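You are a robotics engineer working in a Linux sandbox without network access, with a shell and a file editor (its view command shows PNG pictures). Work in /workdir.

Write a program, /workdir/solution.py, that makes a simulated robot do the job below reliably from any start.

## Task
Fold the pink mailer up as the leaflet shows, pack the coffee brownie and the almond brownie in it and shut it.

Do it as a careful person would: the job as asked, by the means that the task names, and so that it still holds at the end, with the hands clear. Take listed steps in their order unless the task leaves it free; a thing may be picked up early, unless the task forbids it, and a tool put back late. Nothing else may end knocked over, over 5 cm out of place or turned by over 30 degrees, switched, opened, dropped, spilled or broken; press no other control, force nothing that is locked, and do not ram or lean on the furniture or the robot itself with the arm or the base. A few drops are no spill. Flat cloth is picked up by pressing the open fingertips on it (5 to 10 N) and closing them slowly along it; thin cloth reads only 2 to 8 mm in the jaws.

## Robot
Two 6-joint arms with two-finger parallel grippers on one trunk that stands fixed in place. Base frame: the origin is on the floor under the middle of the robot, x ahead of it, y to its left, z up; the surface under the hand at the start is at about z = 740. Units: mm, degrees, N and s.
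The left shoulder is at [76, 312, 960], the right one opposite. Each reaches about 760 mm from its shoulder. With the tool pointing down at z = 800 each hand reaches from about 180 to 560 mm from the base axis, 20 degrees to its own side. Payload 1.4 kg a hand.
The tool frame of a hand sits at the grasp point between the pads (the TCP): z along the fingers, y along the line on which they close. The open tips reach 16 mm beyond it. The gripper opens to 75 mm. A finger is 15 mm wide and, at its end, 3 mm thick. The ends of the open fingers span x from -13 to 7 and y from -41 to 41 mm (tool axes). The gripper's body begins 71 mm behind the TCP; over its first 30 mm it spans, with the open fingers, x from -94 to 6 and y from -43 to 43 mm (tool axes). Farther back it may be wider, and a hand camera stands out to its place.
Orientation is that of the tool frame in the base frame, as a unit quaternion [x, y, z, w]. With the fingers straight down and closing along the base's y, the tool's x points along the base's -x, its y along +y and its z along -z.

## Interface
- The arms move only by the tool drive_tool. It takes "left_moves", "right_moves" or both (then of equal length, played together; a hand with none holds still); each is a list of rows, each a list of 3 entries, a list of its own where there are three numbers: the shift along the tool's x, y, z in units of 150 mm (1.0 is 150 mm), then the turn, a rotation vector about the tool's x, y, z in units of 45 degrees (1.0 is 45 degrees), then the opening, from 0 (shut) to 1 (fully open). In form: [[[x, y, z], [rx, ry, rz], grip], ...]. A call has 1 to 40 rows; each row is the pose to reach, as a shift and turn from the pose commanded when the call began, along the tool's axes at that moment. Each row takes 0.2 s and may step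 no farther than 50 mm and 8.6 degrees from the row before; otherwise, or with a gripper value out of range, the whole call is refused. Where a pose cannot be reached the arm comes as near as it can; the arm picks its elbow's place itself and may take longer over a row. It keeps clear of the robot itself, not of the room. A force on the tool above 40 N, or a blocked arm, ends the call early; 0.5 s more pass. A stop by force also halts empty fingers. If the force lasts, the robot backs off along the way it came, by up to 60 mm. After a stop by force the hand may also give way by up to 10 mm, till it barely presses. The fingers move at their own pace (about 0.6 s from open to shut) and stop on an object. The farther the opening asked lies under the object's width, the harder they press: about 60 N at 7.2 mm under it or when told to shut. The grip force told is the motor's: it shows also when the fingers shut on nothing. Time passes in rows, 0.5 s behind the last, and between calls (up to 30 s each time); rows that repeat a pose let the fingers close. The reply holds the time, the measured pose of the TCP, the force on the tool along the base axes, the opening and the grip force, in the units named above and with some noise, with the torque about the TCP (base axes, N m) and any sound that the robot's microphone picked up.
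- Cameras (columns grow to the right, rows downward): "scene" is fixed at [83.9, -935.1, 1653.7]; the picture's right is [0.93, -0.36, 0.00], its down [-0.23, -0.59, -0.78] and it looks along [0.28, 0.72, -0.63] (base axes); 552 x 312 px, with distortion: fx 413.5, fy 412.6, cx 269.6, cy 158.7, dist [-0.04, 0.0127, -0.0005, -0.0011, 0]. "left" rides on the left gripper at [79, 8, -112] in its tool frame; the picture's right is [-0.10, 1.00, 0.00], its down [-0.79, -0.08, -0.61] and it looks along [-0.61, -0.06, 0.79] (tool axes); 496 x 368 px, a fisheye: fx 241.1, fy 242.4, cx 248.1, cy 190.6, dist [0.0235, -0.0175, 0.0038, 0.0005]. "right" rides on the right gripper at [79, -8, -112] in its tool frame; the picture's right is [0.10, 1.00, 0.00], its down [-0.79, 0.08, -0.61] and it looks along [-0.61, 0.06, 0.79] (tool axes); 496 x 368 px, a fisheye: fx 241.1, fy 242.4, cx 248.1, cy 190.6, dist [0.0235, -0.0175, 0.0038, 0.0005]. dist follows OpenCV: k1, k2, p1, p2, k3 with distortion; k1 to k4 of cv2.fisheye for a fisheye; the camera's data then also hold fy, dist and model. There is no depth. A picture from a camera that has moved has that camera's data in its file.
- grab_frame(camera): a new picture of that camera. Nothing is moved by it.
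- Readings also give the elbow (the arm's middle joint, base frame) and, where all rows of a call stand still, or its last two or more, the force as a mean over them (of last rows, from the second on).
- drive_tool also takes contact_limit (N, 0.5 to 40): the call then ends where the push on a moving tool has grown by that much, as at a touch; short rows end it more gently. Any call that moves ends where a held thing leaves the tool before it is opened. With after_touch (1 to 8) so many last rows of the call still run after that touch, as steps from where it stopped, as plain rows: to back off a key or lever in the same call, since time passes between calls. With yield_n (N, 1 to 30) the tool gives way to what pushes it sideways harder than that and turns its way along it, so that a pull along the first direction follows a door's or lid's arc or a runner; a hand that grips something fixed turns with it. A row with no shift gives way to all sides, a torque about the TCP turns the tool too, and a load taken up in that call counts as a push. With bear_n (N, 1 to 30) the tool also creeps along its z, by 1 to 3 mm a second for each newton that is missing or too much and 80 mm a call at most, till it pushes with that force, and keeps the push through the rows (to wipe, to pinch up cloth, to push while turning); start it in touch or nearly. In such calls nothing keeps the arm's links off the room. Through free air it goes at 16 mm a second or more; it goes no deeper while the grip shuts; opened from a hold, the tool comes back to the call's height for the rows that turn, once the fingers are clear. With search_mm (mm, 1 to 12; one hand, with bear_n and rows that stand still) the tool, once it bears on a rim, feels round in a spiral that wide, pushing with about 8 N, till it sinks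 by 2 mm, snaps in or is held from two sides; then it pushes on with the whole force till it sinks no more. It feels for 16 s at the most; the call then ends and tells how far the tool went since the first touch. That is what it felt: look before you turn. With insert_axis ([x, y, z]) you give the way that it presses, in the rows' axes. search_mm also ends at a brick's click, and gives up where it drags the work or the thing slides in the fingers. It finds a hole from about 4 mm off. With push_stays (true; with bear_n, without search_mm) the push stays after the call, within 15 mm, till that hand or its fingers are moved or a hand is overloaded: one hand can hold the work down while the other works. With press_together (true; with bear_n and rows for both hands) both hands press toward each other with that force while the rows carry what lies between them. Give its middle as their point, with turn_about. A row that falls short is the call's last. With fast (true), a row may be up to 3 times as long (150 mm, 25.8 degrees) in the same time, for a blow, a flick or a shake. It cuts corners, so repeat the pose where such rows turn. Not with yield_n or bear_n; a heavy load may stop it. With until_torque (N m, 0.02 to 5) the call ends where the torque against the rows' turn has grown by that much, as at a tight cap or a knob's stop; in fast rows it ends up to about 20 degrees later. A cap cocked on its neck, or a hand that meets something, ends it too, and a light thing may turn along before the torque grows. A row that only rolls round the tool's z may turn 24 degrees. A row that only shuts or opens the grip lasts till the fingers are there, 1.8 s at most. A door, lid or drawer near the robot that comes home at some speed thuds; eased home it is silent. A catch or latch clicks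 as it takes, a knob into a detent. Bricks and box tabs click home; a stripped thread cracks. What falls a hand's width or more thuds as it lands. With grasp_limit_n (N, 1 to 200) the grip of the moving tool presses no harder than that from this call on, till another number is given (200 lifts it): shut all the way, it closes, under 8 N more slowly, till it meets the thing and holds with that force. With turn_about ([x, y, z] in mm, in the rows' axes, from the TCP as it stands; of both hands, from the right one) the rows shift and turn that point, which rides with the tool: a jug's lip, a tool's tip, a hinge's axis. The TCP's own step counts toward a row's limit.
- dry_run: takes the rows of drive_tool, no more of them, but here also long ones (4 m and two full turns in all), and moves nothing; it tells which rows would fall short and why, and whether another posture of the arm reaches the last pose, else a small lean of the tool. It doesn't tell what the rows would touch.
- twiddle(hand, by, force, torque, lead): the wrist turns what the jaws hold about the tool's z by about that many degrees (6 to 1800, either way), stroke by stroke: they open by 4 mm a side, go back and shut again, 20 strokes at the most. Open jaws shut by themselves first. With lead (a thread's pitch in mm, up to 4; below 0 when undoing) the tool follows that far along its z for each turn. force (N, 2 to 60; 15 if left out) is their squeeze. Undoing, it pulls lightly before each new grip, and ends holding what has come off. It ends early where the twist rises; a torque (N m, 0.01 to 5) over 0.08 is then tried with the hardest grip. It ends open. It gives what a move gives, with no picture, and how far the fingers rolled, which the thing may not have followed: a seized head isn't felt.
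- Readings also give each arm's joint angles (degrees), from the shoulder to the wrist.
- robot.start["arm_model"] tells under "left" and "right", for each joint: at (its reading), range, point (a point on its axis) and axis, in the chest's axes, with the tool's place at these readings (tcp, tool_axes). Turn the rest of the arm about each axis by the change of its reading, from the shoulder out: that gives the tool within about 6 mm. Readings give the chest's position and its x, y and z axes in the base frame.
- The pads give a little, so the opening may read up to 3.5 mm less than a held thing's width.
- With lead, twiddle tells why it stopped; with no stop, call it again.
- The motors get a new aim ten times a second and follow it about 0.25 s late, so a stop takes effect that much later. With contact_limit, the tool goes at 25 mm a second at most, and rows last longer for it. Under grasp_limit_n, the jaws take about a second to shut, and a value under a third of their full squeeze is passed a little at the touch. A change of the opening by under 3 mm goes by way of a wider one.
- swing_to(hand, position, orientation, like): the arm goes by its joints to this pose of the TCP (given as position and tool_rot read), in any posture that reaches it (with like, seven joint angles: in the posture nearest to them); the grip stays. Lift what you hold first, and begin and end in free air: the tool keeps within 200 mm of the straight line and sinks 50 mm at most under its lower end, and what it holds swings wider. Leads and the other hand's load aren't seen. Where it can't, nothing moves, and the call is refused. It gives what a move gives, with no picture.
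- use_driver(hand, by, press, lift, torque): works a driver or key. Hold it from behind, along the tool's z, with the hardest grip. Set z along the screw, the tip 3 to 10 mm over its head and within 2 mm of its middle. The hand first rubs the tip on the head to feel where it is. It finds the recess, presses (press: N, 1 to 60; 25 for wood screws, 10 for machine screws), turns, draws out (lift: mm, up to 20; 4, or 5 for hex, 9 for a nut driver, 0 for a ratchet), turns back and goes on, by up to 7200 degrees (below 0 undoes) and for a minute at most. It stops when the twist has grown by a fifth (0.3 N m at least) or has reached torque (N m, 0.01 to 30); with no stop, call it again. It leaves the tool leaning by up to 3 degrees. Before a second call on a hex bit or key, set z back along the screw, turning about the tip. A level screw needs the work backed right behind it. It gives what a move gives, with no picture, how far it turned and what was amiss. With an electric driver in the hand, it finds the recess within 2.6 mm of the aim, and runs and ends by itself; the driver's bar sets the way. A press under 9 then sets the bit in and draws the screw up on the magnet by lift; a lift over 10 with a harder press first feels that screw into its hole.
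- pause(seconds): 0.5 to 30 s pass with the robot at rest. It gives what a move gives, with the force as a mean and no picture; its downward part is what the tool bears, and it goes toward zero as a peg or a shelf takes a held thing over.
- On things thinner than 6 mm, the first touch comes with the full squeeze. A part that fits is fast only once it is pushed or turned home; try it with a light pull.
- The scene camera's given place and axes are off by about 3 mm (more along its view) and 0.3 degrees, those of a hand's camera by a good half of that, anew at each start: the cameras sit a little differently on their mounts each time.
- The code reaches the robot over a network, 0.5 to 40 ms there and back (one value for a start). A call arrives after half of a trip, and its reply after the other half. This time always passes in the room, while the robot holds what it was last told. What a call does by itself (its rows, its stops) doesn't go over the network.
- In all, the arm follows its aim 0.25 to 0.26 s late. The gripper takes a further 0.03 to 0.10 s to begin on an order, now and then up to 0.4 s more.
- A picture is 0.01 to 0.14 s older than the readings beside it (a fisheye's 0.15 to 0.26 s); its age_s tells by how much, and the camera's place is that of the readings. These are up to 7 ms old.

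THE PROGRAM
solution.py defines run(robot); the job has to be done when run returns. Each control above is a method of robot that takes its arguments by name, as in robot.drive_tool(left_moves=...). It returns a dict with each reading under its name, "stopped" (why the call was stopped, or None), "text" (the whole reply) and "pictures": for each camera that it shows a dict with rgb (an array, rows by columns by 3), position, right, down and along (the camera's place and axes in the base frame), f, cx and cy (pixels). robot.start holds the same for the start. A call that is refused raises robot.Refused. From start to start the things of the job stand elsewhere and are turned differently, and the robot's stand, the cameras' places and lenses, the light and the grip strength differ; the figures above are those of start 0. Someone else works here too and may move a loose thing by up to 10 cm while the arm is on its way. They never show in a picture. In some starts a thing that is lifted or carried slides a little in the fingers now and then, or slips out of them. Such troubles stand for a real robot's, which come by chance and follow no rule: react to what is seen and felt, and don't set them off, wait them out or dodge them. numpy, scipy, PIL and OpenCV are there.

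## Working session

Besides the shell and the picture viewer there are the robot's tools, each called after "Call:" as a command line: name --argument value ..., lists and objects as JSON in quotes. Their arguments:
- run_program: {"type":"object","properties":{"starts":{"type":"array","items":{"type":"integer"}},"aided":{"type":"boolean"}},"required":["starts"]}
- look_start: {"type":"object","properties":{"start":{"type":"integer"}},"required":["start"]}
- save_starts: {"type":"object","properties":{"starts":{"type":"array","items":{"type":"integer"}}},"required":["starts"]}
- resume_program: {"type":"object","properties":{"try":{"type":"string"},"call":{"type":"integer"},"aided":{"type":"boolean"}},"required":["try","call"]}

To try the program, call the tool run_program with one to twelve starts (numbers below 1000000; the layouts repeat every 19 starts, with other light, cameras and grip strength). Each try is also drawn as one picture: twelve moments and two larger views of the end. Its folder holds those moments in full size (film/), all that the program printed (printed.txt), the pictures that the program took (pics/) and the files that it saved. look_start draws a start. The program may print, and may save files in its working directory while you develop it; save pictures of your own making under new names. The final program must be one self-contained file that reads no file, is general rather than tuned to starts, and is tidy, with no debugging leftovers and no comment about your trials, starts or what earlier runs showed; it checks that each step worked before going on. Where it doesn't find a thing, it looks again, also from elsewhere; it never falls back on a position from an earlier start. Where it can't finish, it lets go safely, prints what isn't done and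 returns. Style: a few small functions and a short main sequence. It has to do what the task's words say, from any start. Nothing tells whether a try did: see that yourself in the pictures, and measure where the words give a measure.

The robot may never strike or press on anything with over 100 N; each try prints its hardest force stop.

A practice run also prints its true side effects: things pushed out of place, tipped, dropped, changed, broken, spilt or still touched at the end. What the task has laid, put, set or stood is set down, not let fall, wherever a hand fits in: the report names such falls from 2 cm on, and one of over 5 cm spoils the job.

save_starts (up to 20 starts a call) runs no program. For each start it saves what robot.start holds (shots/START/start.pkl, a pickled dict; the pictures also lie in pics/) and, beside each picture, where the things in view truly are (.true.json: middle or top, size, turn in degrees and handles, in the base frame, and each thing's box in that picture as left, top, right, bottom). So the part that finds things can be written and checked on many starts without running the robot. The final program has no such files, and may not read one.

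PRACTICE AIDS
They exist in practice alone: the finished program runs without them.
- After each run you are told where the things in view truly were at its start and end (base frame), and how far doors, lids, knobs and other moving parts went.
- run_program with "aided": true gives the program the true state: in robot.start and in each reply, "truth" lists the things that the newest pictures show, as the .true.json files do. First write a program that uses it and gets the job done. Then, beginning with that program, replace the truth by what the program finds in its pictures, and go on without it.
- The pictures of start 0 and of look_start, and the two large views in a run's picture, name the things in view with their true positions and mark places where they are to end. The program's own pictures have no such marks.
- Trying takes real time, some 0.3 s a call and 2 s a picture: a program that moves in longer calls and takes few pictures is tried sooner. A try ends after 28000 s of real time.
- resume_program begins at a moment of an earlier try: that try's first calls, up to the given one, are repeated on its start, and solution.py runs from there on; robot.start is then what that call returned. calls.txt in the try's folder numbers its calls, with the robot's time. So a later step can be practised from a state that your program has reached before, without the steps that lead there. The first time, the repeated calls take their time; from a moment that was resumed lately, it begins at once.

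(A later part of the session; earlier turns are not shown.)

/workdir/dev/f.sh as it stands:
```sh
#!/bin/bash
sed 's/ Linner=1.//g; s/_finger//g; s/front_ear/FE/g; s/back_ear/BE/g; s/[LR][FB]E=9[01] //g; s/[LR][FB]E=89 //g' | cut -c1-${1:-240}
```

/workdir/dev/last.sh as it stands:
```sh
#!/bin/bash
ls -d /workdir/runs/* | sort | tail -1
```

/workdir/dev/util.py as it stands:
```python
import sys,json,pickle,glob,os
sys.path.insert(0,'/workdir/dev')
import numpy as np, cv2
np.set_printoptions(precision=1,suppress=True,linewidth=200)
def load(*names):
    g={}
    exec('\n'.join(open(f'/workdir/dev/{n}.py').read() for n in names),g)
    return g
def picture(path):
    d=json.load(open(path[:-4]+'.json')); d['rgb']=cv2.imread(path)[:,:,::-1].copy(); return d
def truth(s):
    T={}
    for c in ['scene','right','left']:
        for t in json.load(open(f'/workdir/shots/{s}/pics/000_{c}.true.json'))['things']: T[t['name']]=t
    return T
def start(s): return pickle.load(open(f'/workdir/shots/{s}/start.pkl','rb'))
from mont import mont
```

```bash
cd /workdir/dev; cat p3_cam.py p4_model.py p5_see.py harness.py mk.py e18.py pics.py log.sh
```

```text
# ---------------------------------------------------------------- cameras

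class Camera:
    """A picture with its lens and its pose (x right, y down, z along the view)."""

    def __init__(self, picture):
        self.rgb = np.ascontiguousarray(picture["rgb"])
        self.focal = np.array([picture["f"], picture.get("fy", picture["f"])], float)
        self.centre = np.array([picture["cx"], picture["cy"]], float)
        self.dist = np.array(picture.get("dist", np.zeros(5)), float)
        self.fisheye = picture.get("model") == "fisheye"
        axes = np.column_stack([picture["right"], picture["down"], picture["along"]])
        self.pose = pose(picture["position"], Rotation.from_matrix(axes).as_matrix())

    def pixels(self, p):
        """Pixels of points given in the camera's own frame; -1000 where they lie behind it."""
        k, r = self.dist, np.hypot(p[..., 0], p[..., 1]) + 1e-9
        theta = np.arctan2(r, p[..., 2])
        if self.fisheye:
            t2 = theta ** 2
            xy = p[..., :2] * (theta * (1 + t2 * (k[0] + t2 * (k[1] + t2 * (k[2] + t2 * k[3])))) / r)[..., None]
        else:
            z = np.maximum(p[..., 2], 1e-3)
            x, y = p[..., 0] / z, p[..., 1] / z
            r2 = np.minimum(x * x + y * y, 4)
            g = 1 + r2 * (k[0] + r2 * (k[1] + r2 * k[4]))
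            xy = np.stack([x * g + 2 * k[2] * x * y + k[3] * (r2 + 2 * x * x),
                           y * g + 2 * k[3] * x * y + k[2] * (r2 + 2 * y * y)], -1)
        return np.where((theta < (1.4 if self.fisheye else 1.0))[..., None], xy * self.focal + self.centre, -1000.0)

    def project(self, points):
        return self.pixels(apply(inv(self.pose), points))

    def sample(self, image, px):
        shape = px.shape[:-1]
        flat = px.reshape(-1, 2).astype(np.float32)
        pad = -len(flat) % 1000
        flat = np.vstack([flat, np.zeros((pad, 2), np.float32)]).reshape(-1, 1000, 2)
        out = cv2.remap(image, flat, None, cv2.INTER_LINEAR)
        return out.reshape((-1,) + image.shape[2:])[:int(np.prod(shape))].reshape(shape + image.shape[2:])


# ---------------------------------------------------------------- the mailer
# Its frame: x to the right, y towards the lid, z up, from the middle of the floor's card.

TABLE, CARD = 740.0, 3.0
SIDE, END, HEIGHT = 98.3, 61.5, 63.0
EAR, RIM, INNER, LID, WING = 94.8, 161.5, 168.1, 244.2, 87.0


def mirrored(half):
    return half + [(-x, y) for x, y in half[::-1]]


def panels():
    """Each panel's parent, a point and the axis of its crease, and its outline in the flat blank."""
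    notch = [(0, -114.8), (7.1, -117.5), (10.5, -124.5)]
    parts = {"floor": (None, None, None, mirrored([(SIDE, -END), (SIDE, END)])),
             "front": ("floor", (0, -END), -X, mirrored(notch + [(EAR, -124.5), (EAR, -END)])),
             "back": ("floor", (0, END), X, mirrored([(EAR, END), (EAR, END + HEIGHT)])),
             "lid": ("back", (0, END + HEIGHT), X, mirrored([(WING, END + HEIGHT), (WING, LID)])),
             "tuck": ("lid", (0, LID), X, mirrored([(82.8, LID), (82.8, 284), (77, 295), (67, 301)]))}
    ear = [(EAR, 64), (153.2, 64), (153.2, 107.5), (128, 121.2), (EAR, 123.5)]
    wing = [(WING, 126), (107.5, 132.8), (126.3, 152), (141.7, 176.5), (141.7, 220), (WING, 238)]
    inner = [(INNER, 59.3), (230.4, 56.8), (230.4, 44), (233.2, 43), (233.2, 22), (230.4, 21)]
    for s in (1, -1):
        def part(parent, x, outline, flip=1):
            return parent, (s * x, 0), -s * Y, [(s * u, flip * v) for u, v in outline][::s * flip]

        parts["front ear", s] = part("front", EAR, ear, -1)
        parts["back ear", s] = part("back", EAR, ear)
        parts["wing", s] = part("lid", WING, wing)
        parts["outer", s] = part("floor", SIDE, [(SIDE, -END), (RIM, -END), (RIM, END), (SIDE, END)])
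        parts["rim", s] = part(("outer", s), RIM, [(RIM, -59.6), (INNER, -59.3), (INNER, 59.3), (RIM, 59.6)])
        parts["inner", s] = part(("rim", s), INNER, [(u, -v) for u, v in inner] + inner[::-1])
    return parts


PANELS = panels()


def folded(name, angles):
    """Takes points of a panel from the flat blank to where these angles put them."""
    parent, point, axis, _ = PANELS[name]
    if parent is None:
        return np.eye(4)
    return folded(parent, angles) @ hinge((*point, 0), axis * angles.get(name, 0))


def on_card(points):
    """Which points of the plane lie on the flat blank."""
    outlines = [np.float32(outline) for *_, outline in PANELS.values()]
    return np.array([any(cv2.pointPolygonTest(o, (float(x), float(y)), False) >= 0 for o in outlines) for x, y in points])


def cut_edges(name, step=3.0):
    """Points along a panel's free edges, and the outward directions there."""
    corners = np.array(PANELS[name][3], float)
    points, outward = [], []
    for a, b in zip(corners, np.roll(corners, -1, 0)):
        n = int(np.linalg.norm(b - a) / step)
        points += [a + (b - a) * (i + 0.5) / n for i in range(n)]
        outward += [unit([b[1] - a[1], a[0] - b[0]]) for _ in range(n)]
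    points, outward = np.array(points), np.array(outward)
    free = ~(on_card(points + 1.0 * outward) | on_card(points + 5.0 * outward))
    return np.c_[points, np.full(len(points), CARD / 2)][free], np.c_[outward, np.zeros(len(points))][free]


EDGES = {name: cut_edges(name) for name in PANELS}
OUTLINE, OUTWARD = (np.vstack(column) for column in zip(*EDGES.values()))


# ---------------------------------------------------------------- seeing

def pinkness(rgb):
    logs = np.log(cv2.GaussianBlur(rgb.astype(np.float32), (0, 0), 0.7) + 12)
    return logs[..., 0] + logs[..., 2] - 2 * logs[..., 1]


def find_edges(camera, points, outward, reach):
    """Where the pink ends, near these points of the camera's frame: pixels, normals and which were found."""
    px = camera.pixels(points)
    normal = camera.pixels(points + outward) - px
    normal /= np.linalg.norm(normal, axis=1)[:, None] + 1e-9
    d = np.arange(-reach - 3, reach + 3.01, 0.5)
    line = px[:, None] + d[None, :, None] * normal[:, None]
    pink, light = camera.sample(pinkness(camera.rgb), line), camera.sample(camera.rgb.max(2), line)
    fall = (pink[:, 4:-8] - pink[:, 8:-4]) * (np.minimum(light[:, :-12], light[:, 12:]) > 80)
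    k, i = fall[:, 1:-1].argmax(1) + 1, np.arange(len(px))
    a, b, c = fall[i, k - 1], fall[i, k], fall[i, k + 1]
    shift = d[6:-6][k] + 0.25 * np.clip((a - c) / (a - 2 * b + c - 1e-9), -2, 2)
    return px + shift[:, None] * normal, normal, b > 0.15


def fit_blank(camera, seen, reaches=(25, 15, 8, 4, 3)):
    """The flat blank's pose in the camera's frame, how firmly the edges fix it, and how many agree."""
    along = np.cross(Z, OUTWARD)
    for reach in reaches:
        points = apply(seen, OUTLINE)
        tangent = camera.pixels(points + along @ seen[:3, :3].T) - camera.pixels(points)
        target, _, found = find_edges(camera, points, OUTWARD @ seen[:3, :3].T, reach)
        normal = (tangent[:, ::-1] * [1, -1] / (np.linalg.norm(tangent, axis=1)[:, None] + 1e-9))[found]
        for _ in range(5):
            miss, J = slopes(lambda x: ((camera.pixels(apply(nudge(x) @ seen, OUTLINE[found])) - target[found]) * normal).sum(1), np.zeros(6))
            weight = 1 / (1 + (miss / (0.3 + reach / 8)) ** 2)
            firm = (J.T * weight) @ J + np.diag([1, 1, 1, 10, 10, 10]) * (0.3 if reach > 10 else 1e-3)
            seen = nudge(-np.linalg.solve(firm, (J.T * weight) @ miss)) @ seen
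    return seen, firm, int((abs(miss) < 0.8).sum())


def sight(hands, arm, box):
    """Takes the flat blank, as this arm's camera sees it, for the arm's calibration."""
    camera = hands.look(arm.name)
    mount = inv(arm.reading) @ camera.pose
    guess = arm.camera_pose(arm.angles, arm.lead, mount, arm.error)
    seen, firm, agree = fit_blank(camera, inv(guess) @ box)
    if agree < 110:
        return False
    spread = 8 * np.linalg.inv(firm) + np.diag([0.4, 0.4, 0.4, 0.1, 0.1, 0.1]) ** 2
    arm.sights.append((arm.angles, arm.lead, mount, box @ inv(seen), np.linalg.cholesky(np.linalg.inv(spread)).T))
    arm.calibrate()
    return True


# ---- development harness
import pickle, time, base64, sys, os, traceback
np.set_printoptions(precision=1, suppress=True, linewidth=200)
LOGF = None
def log(*a):
    global LOGF
    if LOGF is None: LOGF = open('log.txt', 'w')
    print(*a, file=LOGF, flush=True)
class Spy:
    def __init__(s, robot, n=0):
        s.robot, s.start, s.Refused, s.n, s.truth, s.shots, s.hands, s.t = robot, robot.start, robot.Refused, n, {}, [], None, 0
        s.note(robot.start)
    def note(s, r):
        s.fresh = {t['name'].replace('pink mailer ', ''): t for t in r.get('truth') or []}
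        s.truth.update(s.fresh); s.t = r.get('t', s.t)
    def __getattr__(s, name):
        def call(**k):
            r = getattr(s.robot, name)(**k); s.n += 1; s.note(r)
            if r.get('stopped'): log(f'  #{s.n} STOPPED', r['stopped'][:110])
            extra = [l for l in r['text'].split('\n') if l and not l.startswith(('left_', 'right_', 'chest', 't:', 'left joints', 'right joints', 'taken', 'stops so far', 'stopped in'))]
            if extra and name != 'dry_run': log(f'  #{s.n} t={s.t}', extra)
            if name == 'grab_frame':
                p = r['pictures'][k['camera']]; cam = Camera(p); arm = getattr(s.hands, k['camera'], None)
                T = cam.pose if arm is None else arm.camera_pose(arm.angles, arm.lead, inv(arm.reading) @ cam.pose, arm.error)
                s.shots.append(dict(n=s.n, cam=k['camera'], pic=p, pose=T, truth=dict(s.fresh), tools={a.name: (a.place, a.gap) for a in s.hands.both}, box=getattr(s.hands,'box',None)))
            return r
        return call
    def dump(s): pickle.dump(s.shots, open('shots.pkl', 'wb'))
SHORT = {'front wall': 'F', 'back wall': 'B', 'lid': 'Lid', 'tuck flap': 'Tk'}
def angles(spy):
    f = lambda n: SHORT.get(n) or ''.join(w[0] for w in n.split()).replace('l', 'L', 1).replace('r', 'R', 1) if n[0] in 'lr' else SHORT.get(n, n)
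    m = spy.fresh.get('pink mailer')
    now = {f(n): round(t['now']) for n, t in sorted(spy.fresh.items()) if 'now' in t}
    if m: now['box'] = '%d,%d,%d,%d' % (*m['centre'][:2], m['yaw'], m['tilt'])
    old = vars(spy).setdefault('told', {}); new = {k: v for k, v in now.items() if (v != old.get(k) if k == 'box' else abs(v - old.get(k, 0)) > 1)}; old.update(new)
    return ' '.join(f'{k}={v}' for k, v in new.items())
def felt(a):
    J = slopes(lambda q: apply(a.forward(q), a.point), a.q)[1]; C = J @ np.diag(180 / np.pi / STIFFNESS) @ J.T
    return a.push + np.linalg.solve(C, apply(a.aim, a.point) - apply(a.place, a.point))
def report(hands, tag, cam=None):
    spy = hands.robot
    if cam: hands.look(cam)
    B = inv(hands.box)
    log(f'#{spy.n} {tag}:', angles(spy) if cam else '', *[f'| {a.name[0]} tip{ints(apply(B @ a.place, a.point))} off{ints(B[:3, :3] @ (apply(a.place, a.point) - apply(a.aim, a.point)))} F{ints(B[:3, :3] @ felt(a))} g{a.gap:.0f}/{getattr(hands, "reply", {}).get(a.name + "_grasp_force", 0):.0f}N' for a in hands.both if a.place[2, 3] < 915 and (a.push[2] > -17 or np.linalg.norm(apart(a.place, a.aim)[:2]) > 5 or not hands.other(a).push.any())])
def ints(v): return '(' + ','.join(str(int(round(x))) for x in v) + ')'
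def checkpoint(hands, tag):
    spy = hands.robot
    state = {k: v for k, v in vars(hands).items() if k not in ('robot', 'left', 'right', 'both', 'reply', 'play', 'give_up')}
    pickle.dump(dict(n=spy.n, state=state, arms=[vars(a) for a in hands.both]), open(f'ck_{tag}.pkl', 'wb')); log(f'== checkpoint {tag} call {spy.n} t={spy.t}')
RESUME = None
def begin(robot):
    ck = pickle.loads(base64.b64decode(RESUME)) if RESUME else None
    spy = Spy(robot, ck['n'] if ck else 0)
    if not ck:
        hands = Hands(spy)
    else:
        hands = Hands.__new__(Hands); hands.robot = spy; vars(hands).update(ck['state'])
        hands.both = hands.left, hands.right = Arm.__new__(Arm), Arm.__new__(Arm)
        for a, v in zip(hands.both, ck['arms']): a.point = TIP; vars(a).update(v)
    spy.hands = hands
    return hands
def true_box(spy):
    T = spy.truth; m = T['pink mailer']; P = []; Q = []
    for n, p in {'left front ear': (-122.3, -91.8), 'right front ear': (122.3, -91.8), 'left back ear': (-122.3, 91.8), 'right back ear': (122.3, 91.8), 'left inner wall': (-199.2, 0), 'right inner wall': (199.2, 0), 'lid': (0, 184.6), 'front wall': (0, -92.9), 'back wall': (0, 93), 'pink mailer': (0, 0), 'left outer wall': (-130, 0), 'right outer wall': (130, 0)}.items():
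        if n in T: P.append(complex(*p)); Q.append(complex(*T[n]['centre'][:2]))
    P, Q = np.array(P), np.array(Q); r = ((Q - Q.mean()) * np.conj(P - P.mean())).sum(); r /= abs(r); c = Q.mean() - r * P.mean()
    return pose([c.real, c.imag, 741.5], turn(Z * np.degrees(np.angle(r))))
LONG = {'front': 'front wall', 'back': 'back wall', 'lid': 'lid', 'tuck': 'tuck flap', **{(k, s): w + ' ' + n for s, w in ((1, 'right'), (-1, 'left')) for k, n in {'front ear': 'front ear', 'back ear': 'back ear', 'wing': 'lid wing', 'outer': 'outer wall', 'rim': 'wall top', 'inner': 'inner wall'}.items()}}
def locate(hands, guess=None):
    if globals().get('DRY'):
        if guess is not None: hands.box = guess
        return
    hands.look('scene'); T = hands.robot.fresh
    if 'pink mailer' not in T: log('  not in view'); return
    hands.angles = {n: hands.robot.truth.get(LONG[n], {}).get('now', getattr(hands, 'angles', {}).get(n, 0)) for n in LONG}
    Q, A = [], []
    for n, p, a in [('front wall', -1j * END, -1), ('back wall', 1j * END, 1), ('right outer wall', SIDE, -1j), ('left outer wall', -SIDE, 1j)]:
        if n in T: Q.append((complex(*T[n]['pivot'][:2]), p)); A.append(complex(*T[n]['axis'][:2]) / a)
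    Q.append((complex(*T['pink mailer']['centre'][:2]), 0)); A.append(np.exp(1j * np.radians(T['pink mailer']['yaw'])))
    r = np.mean(A); r /= abs(r); c = np.mean([q - r * p for q, p in Q])
    hands.box = pose([c.real, c.imag, 741.5], turn(Z * np.degrees(np.angle(r)))); log(f'  located {c.real:.1f} {c.imag:.1f} {np.degrees(np.angle(r)):.1f}', angles(hands.robot))
def run(robot):
    t0 = time.time(); hands = begin(robot)
    try: experiment(hands)
    except Exception: log(traceback.format_exc()); print(traceback.format_exc()[-600:])
    hands.robot.dump(); log('wall', round(time.time() - t0), 'sim', hands.robot.t)
def traced(hands, n, cam='scene', least=12):
    """long paths are played n rows at a time, with a report after each part"""
    def play(*paths, **o):
        count = max(len(p.rows) for p in paths)
        if count < least or not any(r[2].any() and r[2][2] > -12 for p in paths for r in p.rows): return Hands.play(hands, *paths, **o)
        rows = [p.wait(count - len(p.rows)).rows for p in paths]
        for i in range(0, count, n):
            for p, r in zip(paths, rows): p.rows = r[i:i + n]
            if not Hands.play(hands, *paths, **o): return False
            report(hands, f'row {i + n}', cam)
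            if hasattr(hands, 'give_up') and hands.give_up(): raise NotDone('given up')
        return True
    if n: hands.play = play
    else: vars(hands).pop('play', None)
#!/usr/bin/env python3
"""mk.py experiment [run checkpoint]: builds solution.py for a development run"""
import sys,glob,base64,pickle
src=''.join(open(f).read() for f in sorted(glob.glob('/workdir/dev/p[0-9]*_*.py')))+open('/workdir/dev/harness.py').read()+open(f'/workdir/dev/{sys.argv[1]}.py').read()
if len(sys.argv)>2:
    f=glob.glob(f'/workdir/runs/{sys.argv[2]}*/ck_{sys.argv[3]}.pkl')[0]; b=open(f,'rb').read()
    src=src.replace('RESUME = None','RESUME = %r'%base64.b64encode(b).decode()); print('resume',f.split('/')[-2],'call',pickle.loads(b)['n'])
compile(src,'solution.py','exec'); open('/workdir/solution.py','w').write(src)
STEP = 1
def need(ok):
    if not ok: raise NotDone('step failed')
def now(hands): log('   ', [hands.robot.fresh.get(k, {}).get('now') for k in ('front wall', 'back wall', 'right outer wall', 'right wall top', 'right inner wall')])
def experiment(hands):
    L, R = hands.both; arm = R
    crease_side(hands, R); checkpoint(hands, 'creased')
    need(hands.robot.truth['right outer wall']['now'] > 35)
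    roll_side(hands, R); now(hands)
    hands.look('right')
    checkpoint(hands, 'pinched')
    let_go(hands, R); hands.play(lift_off(hands, L)); locate(hands); now(hands)
    checkpoint(hands, 'sideR')
#!/usr/bin/env python3
"""pics.py run scale cols n1 n2 ... [crop=l,t,r,b]: montage of the program's pictures by call number"""
import sys; sys.path.insert(0,'/workdir/dev')
from util import *
S=pickle.load(open(glob.glob(f'/workdir/runs/{sys.argv[1]}*/shots.pkl')[0],'rb')); crop=None; ims=[]
for a in sys.argv[4:]:
    if a.startswith('crop='): crop=list(map(int,a[5:].split(',')))
for a in sys.argv[4:]:
    if a.isdigit():
        s=min(S,key=lambda s:abs(s['n']-int(a))); im=s['pic']['rgb'][:,:,::-1].copy()
        if crop and s['cam']=='scene': im=im[crop[1]:crop[3],crop[0]:crop[2]].copy()
        cv2.putText(im,str(s['n']),(3,12),0,0.4,(0,255,255),1); ims.append(im)
mont(ims,float(sys.argv[2]),int(sys.argv[3]))
#!/bin/bash
grep -v "^ *\(File\|~\|\^\|try:\|if not ok\|Traceback\)" $(/workdir/dev/last.sh)/log.txt | cut -c1-${1:-230}
```

```bash
cd /workdir/dev; cat sim.py loc.py; cat /tmp/a5.py; cat g.sh
```

```text
"""My own small physics model of the arms and the card, from measured values. Offers the robot's calls."""
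import os,sys,pickle,copy
os.environ['MUJOCO_GL']='disable'
sys.path.insert(0,'/workdir/dev')
import mujoco
from util import *
K=load('p1_math','p2_arm','p3_cam','p4_model'); globals().update({k:K[k] for k in 'Arm pose inv apply turn turn_of PANELS folded X Y Z Rotation SHOULDER UPPER FORE CRANK WRIST WRIST_IN_TOOL FRICTION LOW HIGH sin cos unit heading nudge'.split()})
KP=np.array([80,80,80,10,10,10.]); KD=np.array([5,5,5,1.5,1.5,1.5])
NAME={'floor':'pink mailer','front':'front wall','back':'back wall','lid':'lid','tuck':'tuck flap'}
for s,w in((1,'right'),(-1,'left')):
    for k,n in{'front ear':'front ear','back ear':'back ear','wing':'lid wing','outer':'outer wall','rim':'wall top','inner':'inner wall'}.items(): NAME[k,s]=w+' '+n
def tag(n): return n if isinstance(n,str) else ('R' if n[1]>0 else 'L')+n[0].replace(' ','_')
CREASE=dict(front=4.5,back=4.5,lid=4.1,tuck=3.9,wing=2.65,outer=2.9,rim=2.9,inner=1.5); CREASE['front ear']=CREASE['back ear']=1.44
HINGES=[n for n in PANELS if n!='floor']
def f(v,k=1e-3): return ' '.join(f'{x*k:.6g}' for x in np.ravel(v))
def quat(R): return f(np.roll(Rotation.from_matrix(R).as_quat(),1),1)
def xml(mu,mucard):
    meshes=[]
    def mesh(name,V): meshes.append(f'<mesh name="{name}" vertex="{f(V)}"/>'); return f'type="mesh" mesh="{name}"'
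    def panel(n,origin):
        parent,point,axis,outline=PANELS[n]; o=np.array(outline,float); p=np.r_[point,0] if parent else np.zeros(3)
        if n[0]=='inner': o=o[abs(o[:,0])<231]
        if 'ear' in n[0]: o[:,1]=np.sign(o[:,1])*np.maximum(abs(o[:,1]),65.3)
        lo,hi=o.min(0),o.max(0)
        if n in('floor','front','back','lid') or n[0] in('outer','rim'): g=f'type="box" pos="{f(np.r_[(lo+hi)/2,0]-p)}" size="{f(np.r_[(hi-lo)/2,1.5])}"'
        else: g=mesh(tag(n),[np.r_[q,z]-p for q in o for z in(-1.5,1.5)])
        j=f'<joint name="{tag(n)}" axis="{f(axis,1)}" stiffness="{0.72*CREASE[n if isinstance(n,str) else n[0]]*180/np.pi/1000}" frictionloss="{0.72*CREASE[n if isinstance(n,str) else n[0]]*9/1000}" solreffriction="0.004 1" solimpfriction="0.999 0.9999 0.001" damping="0.004" armature="2e-5" range="-178 178" limited="true"/>' if parent else '<joint type="free" name="floor"/>'
        return f'<body name="{tag(n)}" pos="{f(p-origin)}">{j}<geom name="{tag(n)}" class="card" {g}/>'+''.join(panel(c,p) for c in PANELS if PANELS[c][0]==n)+'</body>'
    def ring(z,s):
        lo=np.interp(-z,[-16,0,20,38,71],[-8,-18,-35,-53,-90]); t=np.interp(-z,[-16,0,20,40,60,71],[3,5,11.5,21,32,32])
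        return [(x,s*y,z) for x in(4,lo) for y in(0,t)]
    def arm(a,s):
        J=lambda i,ax: f'<joint name="{a}{i}" axis="{ax}" damping="{KD[i]}" armature="{0.04 if i<3 else 0.005}" frictionloss="{np.radians(FRICTION[i])*KP[i]}" solreffriction="0.004 1" solimpfriction="0.999 0.9999 0.001"/>'
        fingers=''.join(f'<body name="{a}f{k}" gravcomp="1"><joint name="{a}f{k}" type="slide" axis="0 {k} 0" armature="0.6" damping="120" range="0 0.0375" limited="true"/>'+''.join(f'<geom name="{a}_finger{"+" if k>0 else "-"}{i}" class="hand" mass="0.02" {mesh(f"{a}f{k}{i}",ring(z0,k)+ring(z1,k))}/>' for i,(z0,z1) in enumerate([(16,0),(0,-20),(-20,-38),(-38,-71)]))+'</body>' for k in(1,-1))
        Rt=np.diag([-1.,1,-1]); e=FORE*np.array([-sin(CRANK),0,cos(CRANK)])
        return f'''<body name="{a}0" pos="{f([60,-300*s,960])}" gravcomp="1">{J(0,f"0 0 {s}")}<geom class="ghost" size="0.03" mass="0.5"/>
<body pos="{f([SHOULDER,0,0])}" gravcomp="1">{J(1,"0 1 0")}<geom name="{a}_upper" class="hand" type="capsule" size="0.034" fromto="0 0 0.02 0 0 {UPPER/1000}" mass="1.2"/>
<body pos="{f([0,0,UPPER])}" gravcomp="1">{J(2,"0 1 0")}<geom name="{a}_fore" class="hand" type="capsule" size="0.03" fromto="-0.06 0 0 {f(e)}" mass="1"/>
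<body pos="{f(e)}" gravcomp="1">{J(3,"0 1 0")}<geom name="{a}_wrist" class="hand" type="capsule" size="0.034" fromto="{f([0,0,WRIST])} {f([70,0,WRIST])}" mass="0.4"/>
<body pos="{f([0,0,WRIST])}" quat="{quat(turn(Y*180)@turn(X*90*s))}" gravcomp="1">{J(4,f"{-s} 0 0")}<geom class="ghost" size="0.03" mass="0.3"/>
<body gravcomp="1">{J(5,f"0 0 {-s}")}<geom class="ghost" size="0.03" mass="0.1"/>
<body name="{a}tool" pos="{f(-Rt@WRIST_IN_TOOL)}" quat="{quat(Rt)}" gravcomp="1">
<geom name="{a}_body" class="hand" type="box" pos="-0.044 0 -0.086" size="0.05 0.043 0.015" mass="0.3"/>
<geom name="{a}_motor" class="hand" type="cylinder" pos="-0.044 0 -0.135" size="0.031 0.035" mass="0.3"/>
<geom name="{a}_cam" class="hand" type="box" pos="0.08 0 -0.118" size="0.016 0.018 0.016" mass="0.03"/>
<geom name="{a}_bracket" class="hand" type="box" pos="0.03 0 -0.121" size="0.04 0.01 0.006" mass="0.01"/>{fingers}</body></body></body></body></body></body></body>'''
    world=panel('floor',np.zeros(3))+arm('l',-1)+arm('r',1)+''.join(f'<body name="b{i}" pos="0.4 {y} 0.75"><joint type="free" name="b{i}"/><geom name="brownie{i}" class="card" type="box" size="0.0525 0.02 0.01" mass="0.06" friction="0.5"/></body>' for i,y in enumerate((.6,-.6)))
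    act=''.join(f'<position joint="{a}{i}" kp="{KP[i]}"/>' for a in'lr' for i in range(6))+''.join(f'<position joint="{a}f1" kp="33000" forcerange="-120 120" forcelimited="true"/>' for a in'lr')
    eq=''.join(f'<joint joint1="{a}f1" joint2="{a}f-1" solref="0.004 1" solimp="0.99 0.999 0.001"/>' for a in'lr')
    ex=''.join(f'<exclude body1="floor" body2="{k}inner"/>' for k in'LR')
    return f'''<mujoco><compiler angle="degree"/><option timestep="0.002" integrator="implicitfast" cone="elliptic" impratio="5" iterations="40" tolerance="1e-7" noslip_iterations="2"/>
<default><geom solref="0.004 1" solimp="0.99 0.999 0.0005"/>
<default class="card"><geom density="165" friction="{mucard}" contype="1" conaffinity="15"/></default>
<default class="hand"><geom friction="{mu}" contype="2" conaffinity="9"/></default><default class="ghost"><geom contype="0" conaffinity="0" group="3"/></default></default>
<asset>{"".join(meshes)}</asset><worldbody><geom name="table" type="plane" size="2 2 1" pos="0 0 0.74" friction="0.35" contype="8" conaffinity="3"/>
<geom name="trunk" type="box" pos="0.01 0 0.82" size="0.15 0.445 0.035" contype="8" conaffinity="3"/>{world}</worldbody><contact>{ex}</contact><equality>{eq}</equality><actuator>{act}</actuator></mujoco>'''.replace('name="l_','contype="4" conaffinity="11" name="l_')
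BASE=start(17)
class Sim:
    class Refused(Exception): pass
    def __init__(s,box=(410,0,-90),angles={},seed=0,noise=0.0,mu=0.7,mucard=0.4,stiff=1.0):
        s.args=dict(seed=seed,noise=noise,mu=mu,mucard=mucard,stiff=stiff); s.m=m=mujoco.MjModel.from_xml_string(xml(mu,mucard)); s.d=d=mujoco.MjData(m); r=np.random.default_rng(seed)
        adr=lambda n: m.joint(n).qposadr[0]
        s.h=np.array([adr(tag(n)) for n in HINGES]); s.j={a:np.array([adr(f'{a[0]}{i}') for i in range(6)]) for a in('left','right')}; s.g={a:adr(a[0]+'f1') for a in s.j}
        for n in HINGES: m.joint(tag(n)).stiffness[0]*=stiff
        s.off={a:r.normal(0,0.13*noise,6) for a in s.j}
        for a in s.j:
            for i in range(6): m.joint(f'{a[0]}{i}').frictionloss[0]*=1+0.2*noise*r.uniform(-1,1)
        st={k:v for k,v in BASE.items() if k!='pictures'}; st['chest position']=[0,0,960]; st['chest axes']=np.eye(3).tolist()
        s.kin={a:Arm(st,a) for a in s.j}; s.target={a:s.kin[a].angles.copy() for a in s.j}; s.command={a:s.kin[a].reading for a in s.j}; s.grip={a:1. for a in s.j}; s.jaw={a:1. for a in s.j}; s.limit={a:60 for a in s.j}
        for a in s.j: d.qpos[s.j[a]]=np.radians(s.target[a]+s.off[a]); d.qpos[s.g[a]]=d.qpos[adr(a[0]+'f-1')]=0.0375
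        s.locked={1:False,-1:False}; s.set(box,angles); s.film=[]; s.touch={}; s.start=dict(st); s.run(0.3); s.start.update(s.reply()); s.start['truth']=s.truth()
    def set(s,box=None,angles=None):
        if box is not None: s.d.qpos[:7]=[box[0]/1e3,box[1]/1e3,.7415,cos(box[2]/2),0,0,sin(box[2]/2)]
        if angles is not None:
            a=np.array([angles.get(n,angles.get(n[0],0)) for n in HINGES],float); s.d.qpos[s.h]=np.radians(a); s.m.qpos_spring[s.h]=np.radians(np.maximum(0,a-8.5+8*np.cos(np.radians(a))*[n=='back' for n in HINGES])*(a>5))
            for n in('front','back'):
                if angles.get(n,0)>48: s.m.qpos_spring[s.h[HINGES.index(n)]]=np.radians(65+2*(n=='back'))
            for k in(1,-1):
                if all(angles.get((n,k),angles.get(n,0))>85 for n in('outer','rim','inner')): s.lock(k)
        s.d.qvel[:]=0; mujoco.mj_forward(s.m,s.d)
    def lock(s,k):
        s.locked[k]=True
        for n in('outer','rim','inner'): j=s.m.joint(tag((n,k))); j.stiffness[0]=5; s.m.qpos_spring[j.qposadr[0]]=np.pi/2; j.damping[0]=0.03
    def angles(s): return dict(zip(HINGES,np.degrees(s.d.qpos[s.h])))
    def box(s): return pose(s.d.qpos[:3]*1e3,s.d.xmat[s.m.body('floor').id].reshape(3,3))
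    def save(s): return pickle.dumps(dict(args=s.args,qpos=s.d.qpos,spring=s.m.qpos_spring,time=s.d.time,**{k:getattr(s,k) for k in'target command grip jaw limit locked'.split()}))
    @staticmethod
    def load(b,**args):
        c=pickle.loads(b); s=Sim(**{**c.pop('args'),**args}); s.d.qpos[:]=c.pop('qpos'); s.m.qpos_spring[:]=c.pop('spring'); s.d.time=c.pop('time'); s.d.qvel[:]=0; vars(s).update(c)
        for k in(1,-1):
            if s.locked[k]: s.lock(k)
        mujoco.mj_forward(s.m,s.d); s.start.update(s.reply()); return s
    def contacts(s):
        out={}; F=np.zeros(6); total={'l':np.zeros(3),'r':np.zeros(3)}; B=inv(s.box())
        for i,c in enumerate(s.d.contact):
            a,b=s.m.geom(c.geom1).name,s.m.geom(c.geom2).name; mujoco.mj_contactForce(s.m,s.d,i,F); w=c.frame.reshape(3,3).T@F[:3]
            for n,k in((a,-1),(b,1)):
                if n[1]=='_': total[n[0]]+=k*w
            if F[0]>0.01 and('table' not in(a,b) or '_' in(a[1],b[1])):
                key=tuple(sorted((a,b),key=lambda n:(n[1]!='_',n))); e=out.setdefault(key,[0,np.zeros(3)]); e[0]+=F[0]; e[1]+=F[0]*apply(B,c.pos*1e3)
        return {k:(v[0],v[1]/v[0]) for k,v in out.items()},total
    def said(s,least=0.15): return ' '.join(f"{a}>{b}:{F:.1f}@{p[0]:.0f},{p[1]:.0f},{p[2]:.0f}" for(a,b),(F,p) in s.contacts()[0].items() if F>least)
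    def run(s,seconds,goal=None,watch=None):
        n=int(round(seconds/0.02)); first=dict(s.target); m,d=s.m,s.d; free=np.array([not(h[0] in('outer','rim','inner') and s.locked[h[1]]) for h in HINGES])
        for i in range(1,n+1):
            for k,a in enumerate(s.j):
                if goal and a in goal: s.target[a]=first[a]+(goal[a]-first[a])*i/n
                d.ctrl[6*k:6*k+6]=np.radians(s.target[a]+s.off[a]); s.jaw[a]+=np.clip(s.grip[a]-s.jaw[a],-.033,.033); d.ctrl[12+k]=s.jaw[a]*0.0375-(0.002 if s.jaw[a]<=0 else 0); m.actuator_forcerange[12+k]=[-2*s.limit[a],120]
            mujoco.mj_step(m,d,10)
            t=np.degrees(d.qpos[s.h]); r=np.degrees(m.qpos_spring[s.h]); r2=np.maximum(r,np.where(t>27,.575*(t-27),t-27)); r2=np.minimum(r2,np.where(t>-27,t+27,.575*(t+27))); m.qpos_spring[s.h[free]]=np.radians(r2[free])
            if i%5==0:
                A=s.angles()
                for k in(1,-1):
                    if not s.locked[k] and A['outer',k]>60:
                        p=apply(folded(('inner',k),A),[k*230.4,0,0])
                        if abs(p[0]*k-91.7)<2.2 and p[2]<3: s.lock(k); free=np.array([not(h[0] in('outer','rim','inner') and s.locked[h[1]]) for h in HINGES]); s.sound='click'
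                C,total=s.contacts()
                for key,(F,p) in C.items(): s.touch[key]=max(s.touch.get(key,0),F)
                if watch and max(np.linalg.norm(total[a[0]]) for a in watch)>40: return 'stopped: the force on the tool passed its limit at 40 N'
    def reply(s,stopped=None):
        r=dict(t=round(s.d.time,1),stopped=stopped,text='heard a click' if getattr(s,'sound',None) else ''); s.sound=None; total=s.contacts()[1]
        for k,a in enumerate(s.j):
            T=s.kin[a].forward(np.degrees(s.d.qpos[s.j[a]])-s.off[a]); r[a+'_position']=T[:3,3].tolist(); r[a+'_tool_rot']=Rotation.from_matrix(T[:3,:3]).as_quat().tolist()
            r[a+'_finger_gap']=s.d.qpos[s.g[a]]*2e3; r[a+'_contact_force']=total[a[0]].tolist(); r[a+'_grasp_force']=max(0,-s.d.actuator_force[12+k]/2)
        return r
    def drive_tool(s,left_moves=None,right_moves=None,grasp_limit_n=None,**o):
        moves={a:v for a,v in(('left',left_moves),('right',right_moves)) if v}; first=dict(s.command); stopped=None; far=False
        for a in moves:
            if grasp_limit_n: s.limit[a]=min(60,grasp_limit_n)
        for i in range(len(next(iter(moves.values())))):
            goal={}
            for a in moves:
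                p,w,s.grip[a]=moves[a][i]; s.command[a]=first[a]@pose(np.array(p)*150,turn(np.array(w)*45)); goal[a]=np.clip(s.kin[a].inverse(s.command[a]),LOW-3,HIGH+3)
            stopped=s.run(0.2,goal,moves)
            if s.every and i%s.every==0: s.snap()
            if stopped:
                for a in s.j: s.target[a]=np.degrees(s.d.qpos[s.j[a]])-s.off[a]; s.command[a]=s.kin[a].forward(s.target[a])
                break
        s.run(0.4); return s.reply(stopped)
    every=0
    def swing_to(s,hand,position,orientation):
        s.command[hand]=pose(position,Rotation.from_quat(orientation).as_matrix()); s.run(0.4,{hand:s.kin[hand].inverse(s.command[hand])}); return s.reply()
    def pause(s,seconds): s.run(seconds); return s.reply()
    def truth(s):
        B=s.box(); A=s.angles(); out=[dict(name='pink mailer',centre=B[:3,3].round().tolist(),yaw=round(heading(B[:3,0]),1),tilt=round(np.degrees(np.arccos(min(1,B[2,2])))))]
        for n in HINGES:
            T=B@folded(n,A); o=np.array(PANELS[n][3]); out.append(dict(name='pink mailer '+NAME[n],now=A[n],centre=apply(T,np.r_[(o.min(0)+o.max(0))/2,0]).tolist(),pivot=apply(T,np.r_[PANELS[n][1],0]).tolist(),axis=(T[:3,:3]@PANELS[n][2]).tolist()))
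        for i,n in enumerate(('coffee brownie','almond brownie')):
            b=s.d.body(f'b{i}'); out.append(dict(name=n,centre=(b.xpos*1e3).tolist(),yaw=heading(b.xmat.reshape(3,3)[:,0]),tilt=np.degrees(np.arccos(min(1,b.xmat[8])))))
        return out
    def grab_frame(s,camera): r=s.reply(); r['truth']=s.truth(); r['pictures']={camera:dict(rgb=np.zeros((2,2,3),np.uint8),f=1,cx=0,cy=0,right=X,down=Y,along=Z,position=[0,0,0])}; return r
    def snap(s,label=''): s.film.append((label,s.d.qpos.copy()))
    def render(s,qpos=None,eye=(500,-420,380),at=(0,0,45),size=(330,250),span=430,frame=None):
        d=mujoco.MjData(s.m); d.qpos[:]=s.d.qpos if qpos is None else qpos; mujoco.mj_kinematics(s.m,d)
        B=frame if frame is not None else pose(d.qpos[:3]*1e3,turn(Z*heading(d.xmat[s.m.body('floor').id].reshape(3,3)[:,0]))); e,a=apply(B,eye),apply(B,at); z=unit(a-e); x=unit(np.cross(z,Z)); y=np.cross(z,x); w,h=size
        u,v=np.meshgrid(np.arange(w)-w/2,np.arange(h)-h/2); V=z*(np.linalg.norm(a-e)*w/span)+u[...,None]*x+v[...,None]*y; V=(V/np.linalg.norm(V,axis=2,keepdims=True)).reshape(-1,3)
        g=np.zeros(len(V),np.int32); D=np.zeros(len(V)); N=np.zeros(len(V)*3); groups=s.m.geom_group.copy()
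        for i in range(s.m.ngeom):
            if s.m.geom(i).name.endswith(('trunk','upper','fore')): s.m.geom_group[i]=3
        mujoco.mj_multiRay(s.m,d,e/1e3,V.ravel(),np.array([1,1,1,0,0,0],np.uint8),1,-1,g,D,N,len(V),10); s.m.geom_group[:]=groups
        def colour(n): return (215,225,230) if n=='table' else (120,190,120) if n[:2]=='l_' else (220,150,100) if n[:2]=='r_' else (90,200,240) if 'ear' in n or 'wing' in n else (80,110,150) if 'brownie' in n else (230,150,230) if 'inner' in n or 'tuck' in n else (170,150,250)
        C=np.array([colour(s.m.geom(i).name+'  ') if s.m.geom(i).name!='table' else (215,225,230) for i in range(s.m.ngeom)]+[(255,255,255)],float)
        im=(C[g]*(0.6+0.4*abs(N.reshape(-1,3)@unit(B[:3,:3]@[.45,-.25,.85])))[:,None]).reshape(h,w,3); g=g.reshape(h,w); im[1:][g[1:]!=g[:-1]]*=.55; im[:,1:][g[:,1:]!=g[:,:-1]]*=.55
        return im.astype(np.uint8)
    def sheet(s,frames=None,cols=4,out='/workdir/v/m.png',**view):
        ims=[]
        for label,q in frames or s.film: im=s.render(q,**view); cv2.putText(im,label[:40],(3,13),0,0.45,(0,0,0),1); ims.append(im)
        mont(ims,1,cols,out)
"""helpers to run solution pieces on my own model"""
import sys,glob,time; sys.path.insert(0,'/workdir/dev')
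from sim import *
def program():
    G={}; exec(compile(''.join(open(f).read() for f in sorted(glob.glob('/workdir/dev/p[0-9]*_*.py')))+open('/workdir/dev/harness.py').read(),'prog','exec'),G); G['STEP']=False; return G
def setup(sim,G=None,quiet=False,park=True):
    G=G or program(); G['log']=(lambda *a:None) if quiet else print; hands=G['begin'](sim); hands.box=pose(np.r_[sim.box()[:2,3],741.5],turn(Z*heading(sim.box()[:3,0])))
    def report(hands,tag,cam=None):
        sim.snap(tag)
        if quiet: return
        hands.robot.note(dict(truth=sim.truth())); B=inv(hands.box)
        print(f'{tag}:',short(sim.angles()),*[f'| {a.name[0]} off{(B[:3,:3]@(apply(a.place,a.point)-apply(a.aim,a.point))).round().astype(int)} g{a.gap:.0f}' for a in hands.both if a.place[2,3]<860 and a.push[2]>-17],'||',' '.join(w for w in sim.said().split() if not(w[1]=='_' and '>floor' in w)))
    G['report']=report; G['checkpoint']=lambda *a: None
    if park: hands.place(*[G['Path'](a).jaws(0).swing(G['spot']([330,380,170])) for a in hands.both],within=9)
    return G,hands
import multiprocessing as mp
def short(A,least=3):
    return ' '.join(f'{tag(n).replace("_ear","E").replace("front","F").replace("back","B")}={A[n]:.0f}' for n in HINGES if abs(A[n])>least)
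def limits(G,hands,sim):
    """watches commanded rows for joint limits, the trunk and the other arm"""
    worst=sim.worst=dict(limit=99,told=999,trunk=999); row=G['Arm'].row
    def watched(a,q,*r):
        T=row(a,q,*r); a.told=a.inverse(T); a.k=getattr(a,'k',0)+1
        worst['limit']=min(worst['limit'],(q-LOW).min(),(HIGH-q).min(),q[2]-21)
        if a.k%3==0:
            A=a.balls(a.told,a.grip*75)[7:]; worst['trunk']=min(worst['trunk'],(np.linalg.norm(np.maximum(0,abs(A[:,:3]-[10,0,820])-[150,445,35]),axis=1)-A[:,3]).min())
        a.trail=getattr(a,'trail',[])+[(a.told,a.grip)]
        return T
    G['Arm'].row=watched; play=G['Hands'].play
    def played(h,*p,**o):
        for a in h.both: a.trail=[(getattr(a,'told',a.q),a.grip)]
        r=play(h,*p,**o); n=max(len(a.trail) for a in h.both)
        for i in list(range(1,n,2))+[n-1]: worst['told']=min(worst['told'],G['clearance'](*[a.balls(a.trail[min(i,len(a.trail)-1)][0],a.trail[min(i,len(a.trail)-1)][1]*75) for a in h.both]))
        if not r: sim.stops=getattr(sim,'stops',0)+1
        return r
    G['Hands'].play=played
MU=[0.7,0.45]
def world(seed,box,angles,noise=1.0,code='',quiet=True):
    r=np.random.default_rng(seed+1000); k=noise if seed else 0
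    A={n:(lambda a:a+(r.normal(0,1.5)*k if 5<abs(a)<88 else 0))(angles.get(n,angles.get(n[0],0))) for n in HINGES}
    sim=Sim(np.array(box)+k*r.normal(0,[5,5,1.5]),A,seed,k,mu=MU[0]+0.15*k*r.uniform(-1,1),mucard=MU[1]+0.25*MU[1]*k*r.uniform(-1,1),stiff=1+0.1*k*r.uniform(-1,1))
    G=program(); exec(code,G); G,hands=setup(sim,G,quiet); limits(G,hands,sim)
    def locate(h,guess=None):
        h.box=pose(np.r_[sim.box()[:2,3]+k*r.normal(0,1.2,2),741.5],turn(Z*(heading(sim.box()[:3,0])+k*r.normal(0,.4))))
        h.angles={n:a+k*r.normal(0,1.5) for n,a in sim.angles().items()}
    G['locate']=locate; locate(hands); sim.touch={}; sim.t0=sim.d.time; sim.b0=sim.box(); G['sim']=sim
    return sim,G,hands
def summary(sim,hide=()):
    T={}
    for(a,b),F in sim.touch.items():
        if a[1]=='_' and F>1: k=a.rstrip('+-0123')+'>'+b; T[k]=max(T.get(k,0),F)
    D=inv(sim.b0)@sim.box()
    return f"{short(sim.angles())} | moved {D[0,3]:.0f},{D[1,3]:.0f},{heading(D[:3,0]):.0f} {'LOCK'*sum(sim.locked.values())} {'STOP'*getattr(sim,'stops',0)} t{sim.d.time-sim.t0:.0f} "+' '.join(f'{k}{v:.0f}' for k,v in sim.worst.items() if v<dict(limit=1,told=25,trunk=35)[k])+' | '+' '.join(f'{k}:{F:.0f}' for k,F in T.items() if k not in hide)
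def _one(a):
    seed,box,angles,noise,code,hide=a; sim,G,hands=world(seed,box,angles,noise,code)
    try: G['step'](hands)
    except G['NotDone'] as e: return f'{seed}: NOTDONE {e} '+summary(sim,hide)
    return f'{seed}: '+getattr(sim,'note','')+summary(sim,hide)
def trials(code,box,angles,seeds=range(6),noise=1.0,hide=()):
    with mp.Pool(2) as p:
        for line in p.imap(_one,[(s,box,angles,noise,code,hide) for s in seeds]): print(line[:260])
def show(code,box,angles,seed=0,noise=1.0,**view):
    sim,G,hands=world(seed,box,angles,noise,code,quiet=False); G['STEP']=True
    try: G['step'](hands)
    except G['NotDone'] as e: print('NOTDONE',e)
    print(summary(sim)); sim.sheet(**view); return sim
def trace(sim,every=2,least=0.3,skip=()):
    """prints contacts as they change"""
    run=sim.run; st=dict(n=0,last=None)
    def traced(seconds,*a,**k):
        r=run(seconds,*a,**k); st['n']+=1; C={k:v for k,v in sim.contacts()[0].items() if v[0]>least and not any(k[0].startswith(x) for x in skip)}; keys=frozenset((a.rstrip('0123'),b) for a,b in C)
        if keys!=st['last'] or(keys and st['n']%every==0): print(f'  t{sim.d.time-sim.t0:.1f}',short(sim.angles()),'|',' '.join(f"{a}>{b}:{F:.1f}@{p[0]:.0f},{p[1]:.0f},{p[2]:.0f}" for(a,b),(F,p) in C.items()))
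        st['last']=keys; return r
    sim.run=traced
import sys; sys.path.insert(0,'/workdir/dev')
from loc import *
import sim as S
code='''
def step(hands):
    global report,STEP
    arm=hands.right; square_walls(hands,arm); hands.play(hands.path(hands.left,SLOPE).jaws(57,3)); out=[]; STEP=1
    def report(*a): A=sim.angles(); out.append('%d,%d,%d'%tuple(A[n,1] for n in('outer','rim','inner')))
    crease_side(hands,arm); roll_side(hands,arm); A=sim.angles()
    sim.note=' '.join(out[2:])+' F%d B%d'%(A['front'],A['back'])
'''
def one(k):
    S.CREASE.update(zip(('outer','rim','inner'),k))
    sim,G,hands=world(0,(436,-2,-90),{'back':56,'inner':16,'front':65,'front ear':89,'back ear':80},code=code); G['step'](hands); print(k,sim.note,summary(sim).split('|',1)[1],flush=True)
with mp.Pool(2) as p: p.map(one,((2.9,2.9,2.0),(2.9,2.9,1.5),(2.9,2.9,1.1),(4.4,4.4,1.8)))
#!/bin/bash
# like f.sh, without the left holder's contacts
sed -E 's/ l_finger[-+][0-9]>L[a-z_]*:[^ ]*//g; s/ [LR][a-z_]*_ear>floor:[^ ]*//g; s/ L[a-z_]*>(floor|Louter):[^ ]*//g; s/ l>L[a-z_]*:[0-9]*//g' | /workdir/dev/f.sh ${1:-240}
```

```bash
cd /workdir; ls runs/029_start17/pics | tail -5; ls runs/005_start17/pics | head -40; dev/log.sh 200 | tail -32
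```

```text
299_right.png
302_scene.json
302_scene.png
304_scene.json
304_scene.png
000_left.json
000_left.png
000_right.json
000_right.png
000_scene.json
000_scene.png
007_left.json
007_left.png
013_left.json
013_left.png
017_left.json
017_left.png
022_left.json
022_left.png
026_left.json
026_left.png
030_left.json
030_left.png
037_right.json
037_right.png
042_right.json
042_right.png
046_right.json
046_right.png
049_right.json
049_right.png
053_right.json
053_right.png
057_right.json
057_right.png
064_left.json
064_left.png
068_left.json
068_left.png
#214 (12, 7, 28): B=92 F=92 Lbe=73 Lfe=92 Lid=-11 Rbe=80 Rfe=83 Riw=36 Row=4 Rwt=9 box=437,-3,-89,0 | r tip(197,-6,32) off(4,1,-4) F(-2,0,1) g0/8N
#216 (26, 12, 36): B=90 Lbe=77 Lfe=96 Low=4 Riw=41 Row=14 Rwt=13 box=438,-3,-89,4 | l tip(-105,-5,59) off(-5,-2,1) F(3,1,-22) g48/2N | r tip(177,-7,55) off(4,1,-3) F(-3,1,1) g0/8N
#218 (45, 15, 45): Low=1 Rbe=86 Rfe=88 Riw=33 Row=48 Rwt=18 box=438,-3,-89,0 | r tip(144,-7,76) off(0,1,-1) F(-1,0,0) g0/8N
#220 (65, 18, 52): Rbe=88 Riw=31 Row=74 Rwt=16 | r tip(109,-7,87) off(-2,1,2) F(0,-1,-1) g0/8N
#222 (80, 20, 58): Rbe=90 Rfe=90 Row=90 Rwt=18 | r tip(85,-8,83) off(-2,-1,0) F(-1,0,-1) g0/8N
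#224 (90, 22, 62): Riw=46 Rwt=33 | r tip(70,-9,76) off(-1,-1,-1) F(-2,0,-2) g0/8N
#226 (90, 60, 40): Riw=28 Rwt=64 | r tip(65,-8,65) off(1,0,-1) F(-6,0,-12) g0/8N
#228 (90, 90, 18): B=88 Riw=26 Rwt=67
#230 creased: Rfe=88 Riw=22 Row=50 Rwt=36 | l tip(-102,-3,59) off(-2,0,1) F(1,0,-21) g47/0N | r tip(179,0,92) off(7,8,2) F(-2,-1,-1) g0/7N
== checkpoint creased call 230 t=460.6
#234 (66, 50, 30): Rbe=87 Riw=28 Row=66 Rwt=48 | r tip(110,-11,59) off(-3,-3,6) F(-1,1,-1) g52/1N
#236 (80, 50, 42): Rbe=89 Rfe=90 Riw=24 Row=88 Rwt=42 | r tip(93,-9,58) off(-4,-1,7) F(-2,0,-3) g48/0N
#238 (90, 58, 56): Riw=37 Row=90 Rwt=62 | r tip(89,-8,45) off(2,0,4) F(-6,1,-5) g47/5N
#240 (90, 90, 35): Riw=35 Row=88 Rwt=98
#242 (90, 90, 45): Riw=45
#244 (90, 90, 56): Riw=55 | r tip(93,-15,22) off(3,-7,-20) F(2,-3,-12) g30/14N
#246 (90, 90, 68): Riw=62 | r tip(94,-16,22) off(3,-8,-21) F(2,-3,-12) g23/17N
#248 (90, 90, 80):  | r tip(91,-17,22) off(-1,-9,-22) F(1,-2,-11) g22/17N
#250 (90, 90, 92):  | r tip(90,-17,21) off(-4,-9,-22) F(1,-2,-12) g23/22N
#251 rolled:  | r tip(90,-17,21) off(-4,-9,-22) F(1,-2,-12) g23/22N
    [91.2, 89.3, 89.1, 98.0, 63.1]
== checkpoint pinched call 252 t=477.0
#255 free: Rbe=86 Rfe=88 Riw=35 Rwt=58 | l tip(-102,-3,59) off(-2,0,1) F(1,0,-21) g47/0N | r tip(89,-4,135) off(-4,4,3) F(0,0,-1) g36/0N
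  located 438.2 -2.6 -88.9 B=77 Lbe=79 Lfe=91 Rbe=80 Row=50
    [None, 76.7, 50.4, 57.6, 35.1]
== checkpoint sideR call 257 t=484.2
wall 112 sim 484.2
```

```bash
cd /workdir; python3 - <<'E'
import cv2,glob
f=sorted(glob.glob('runs/029_start17/pics/*right.png'))[-1]
im=cv2.imread(f); cv2.imwrite('v/m.png',cv2.resize(im,None,fx=2.2,fy=2.2,interpolation=cv2.INTER_CUBIC)); print(f)
E
```

```text
runs/029_start17/pics/299_right.png
```

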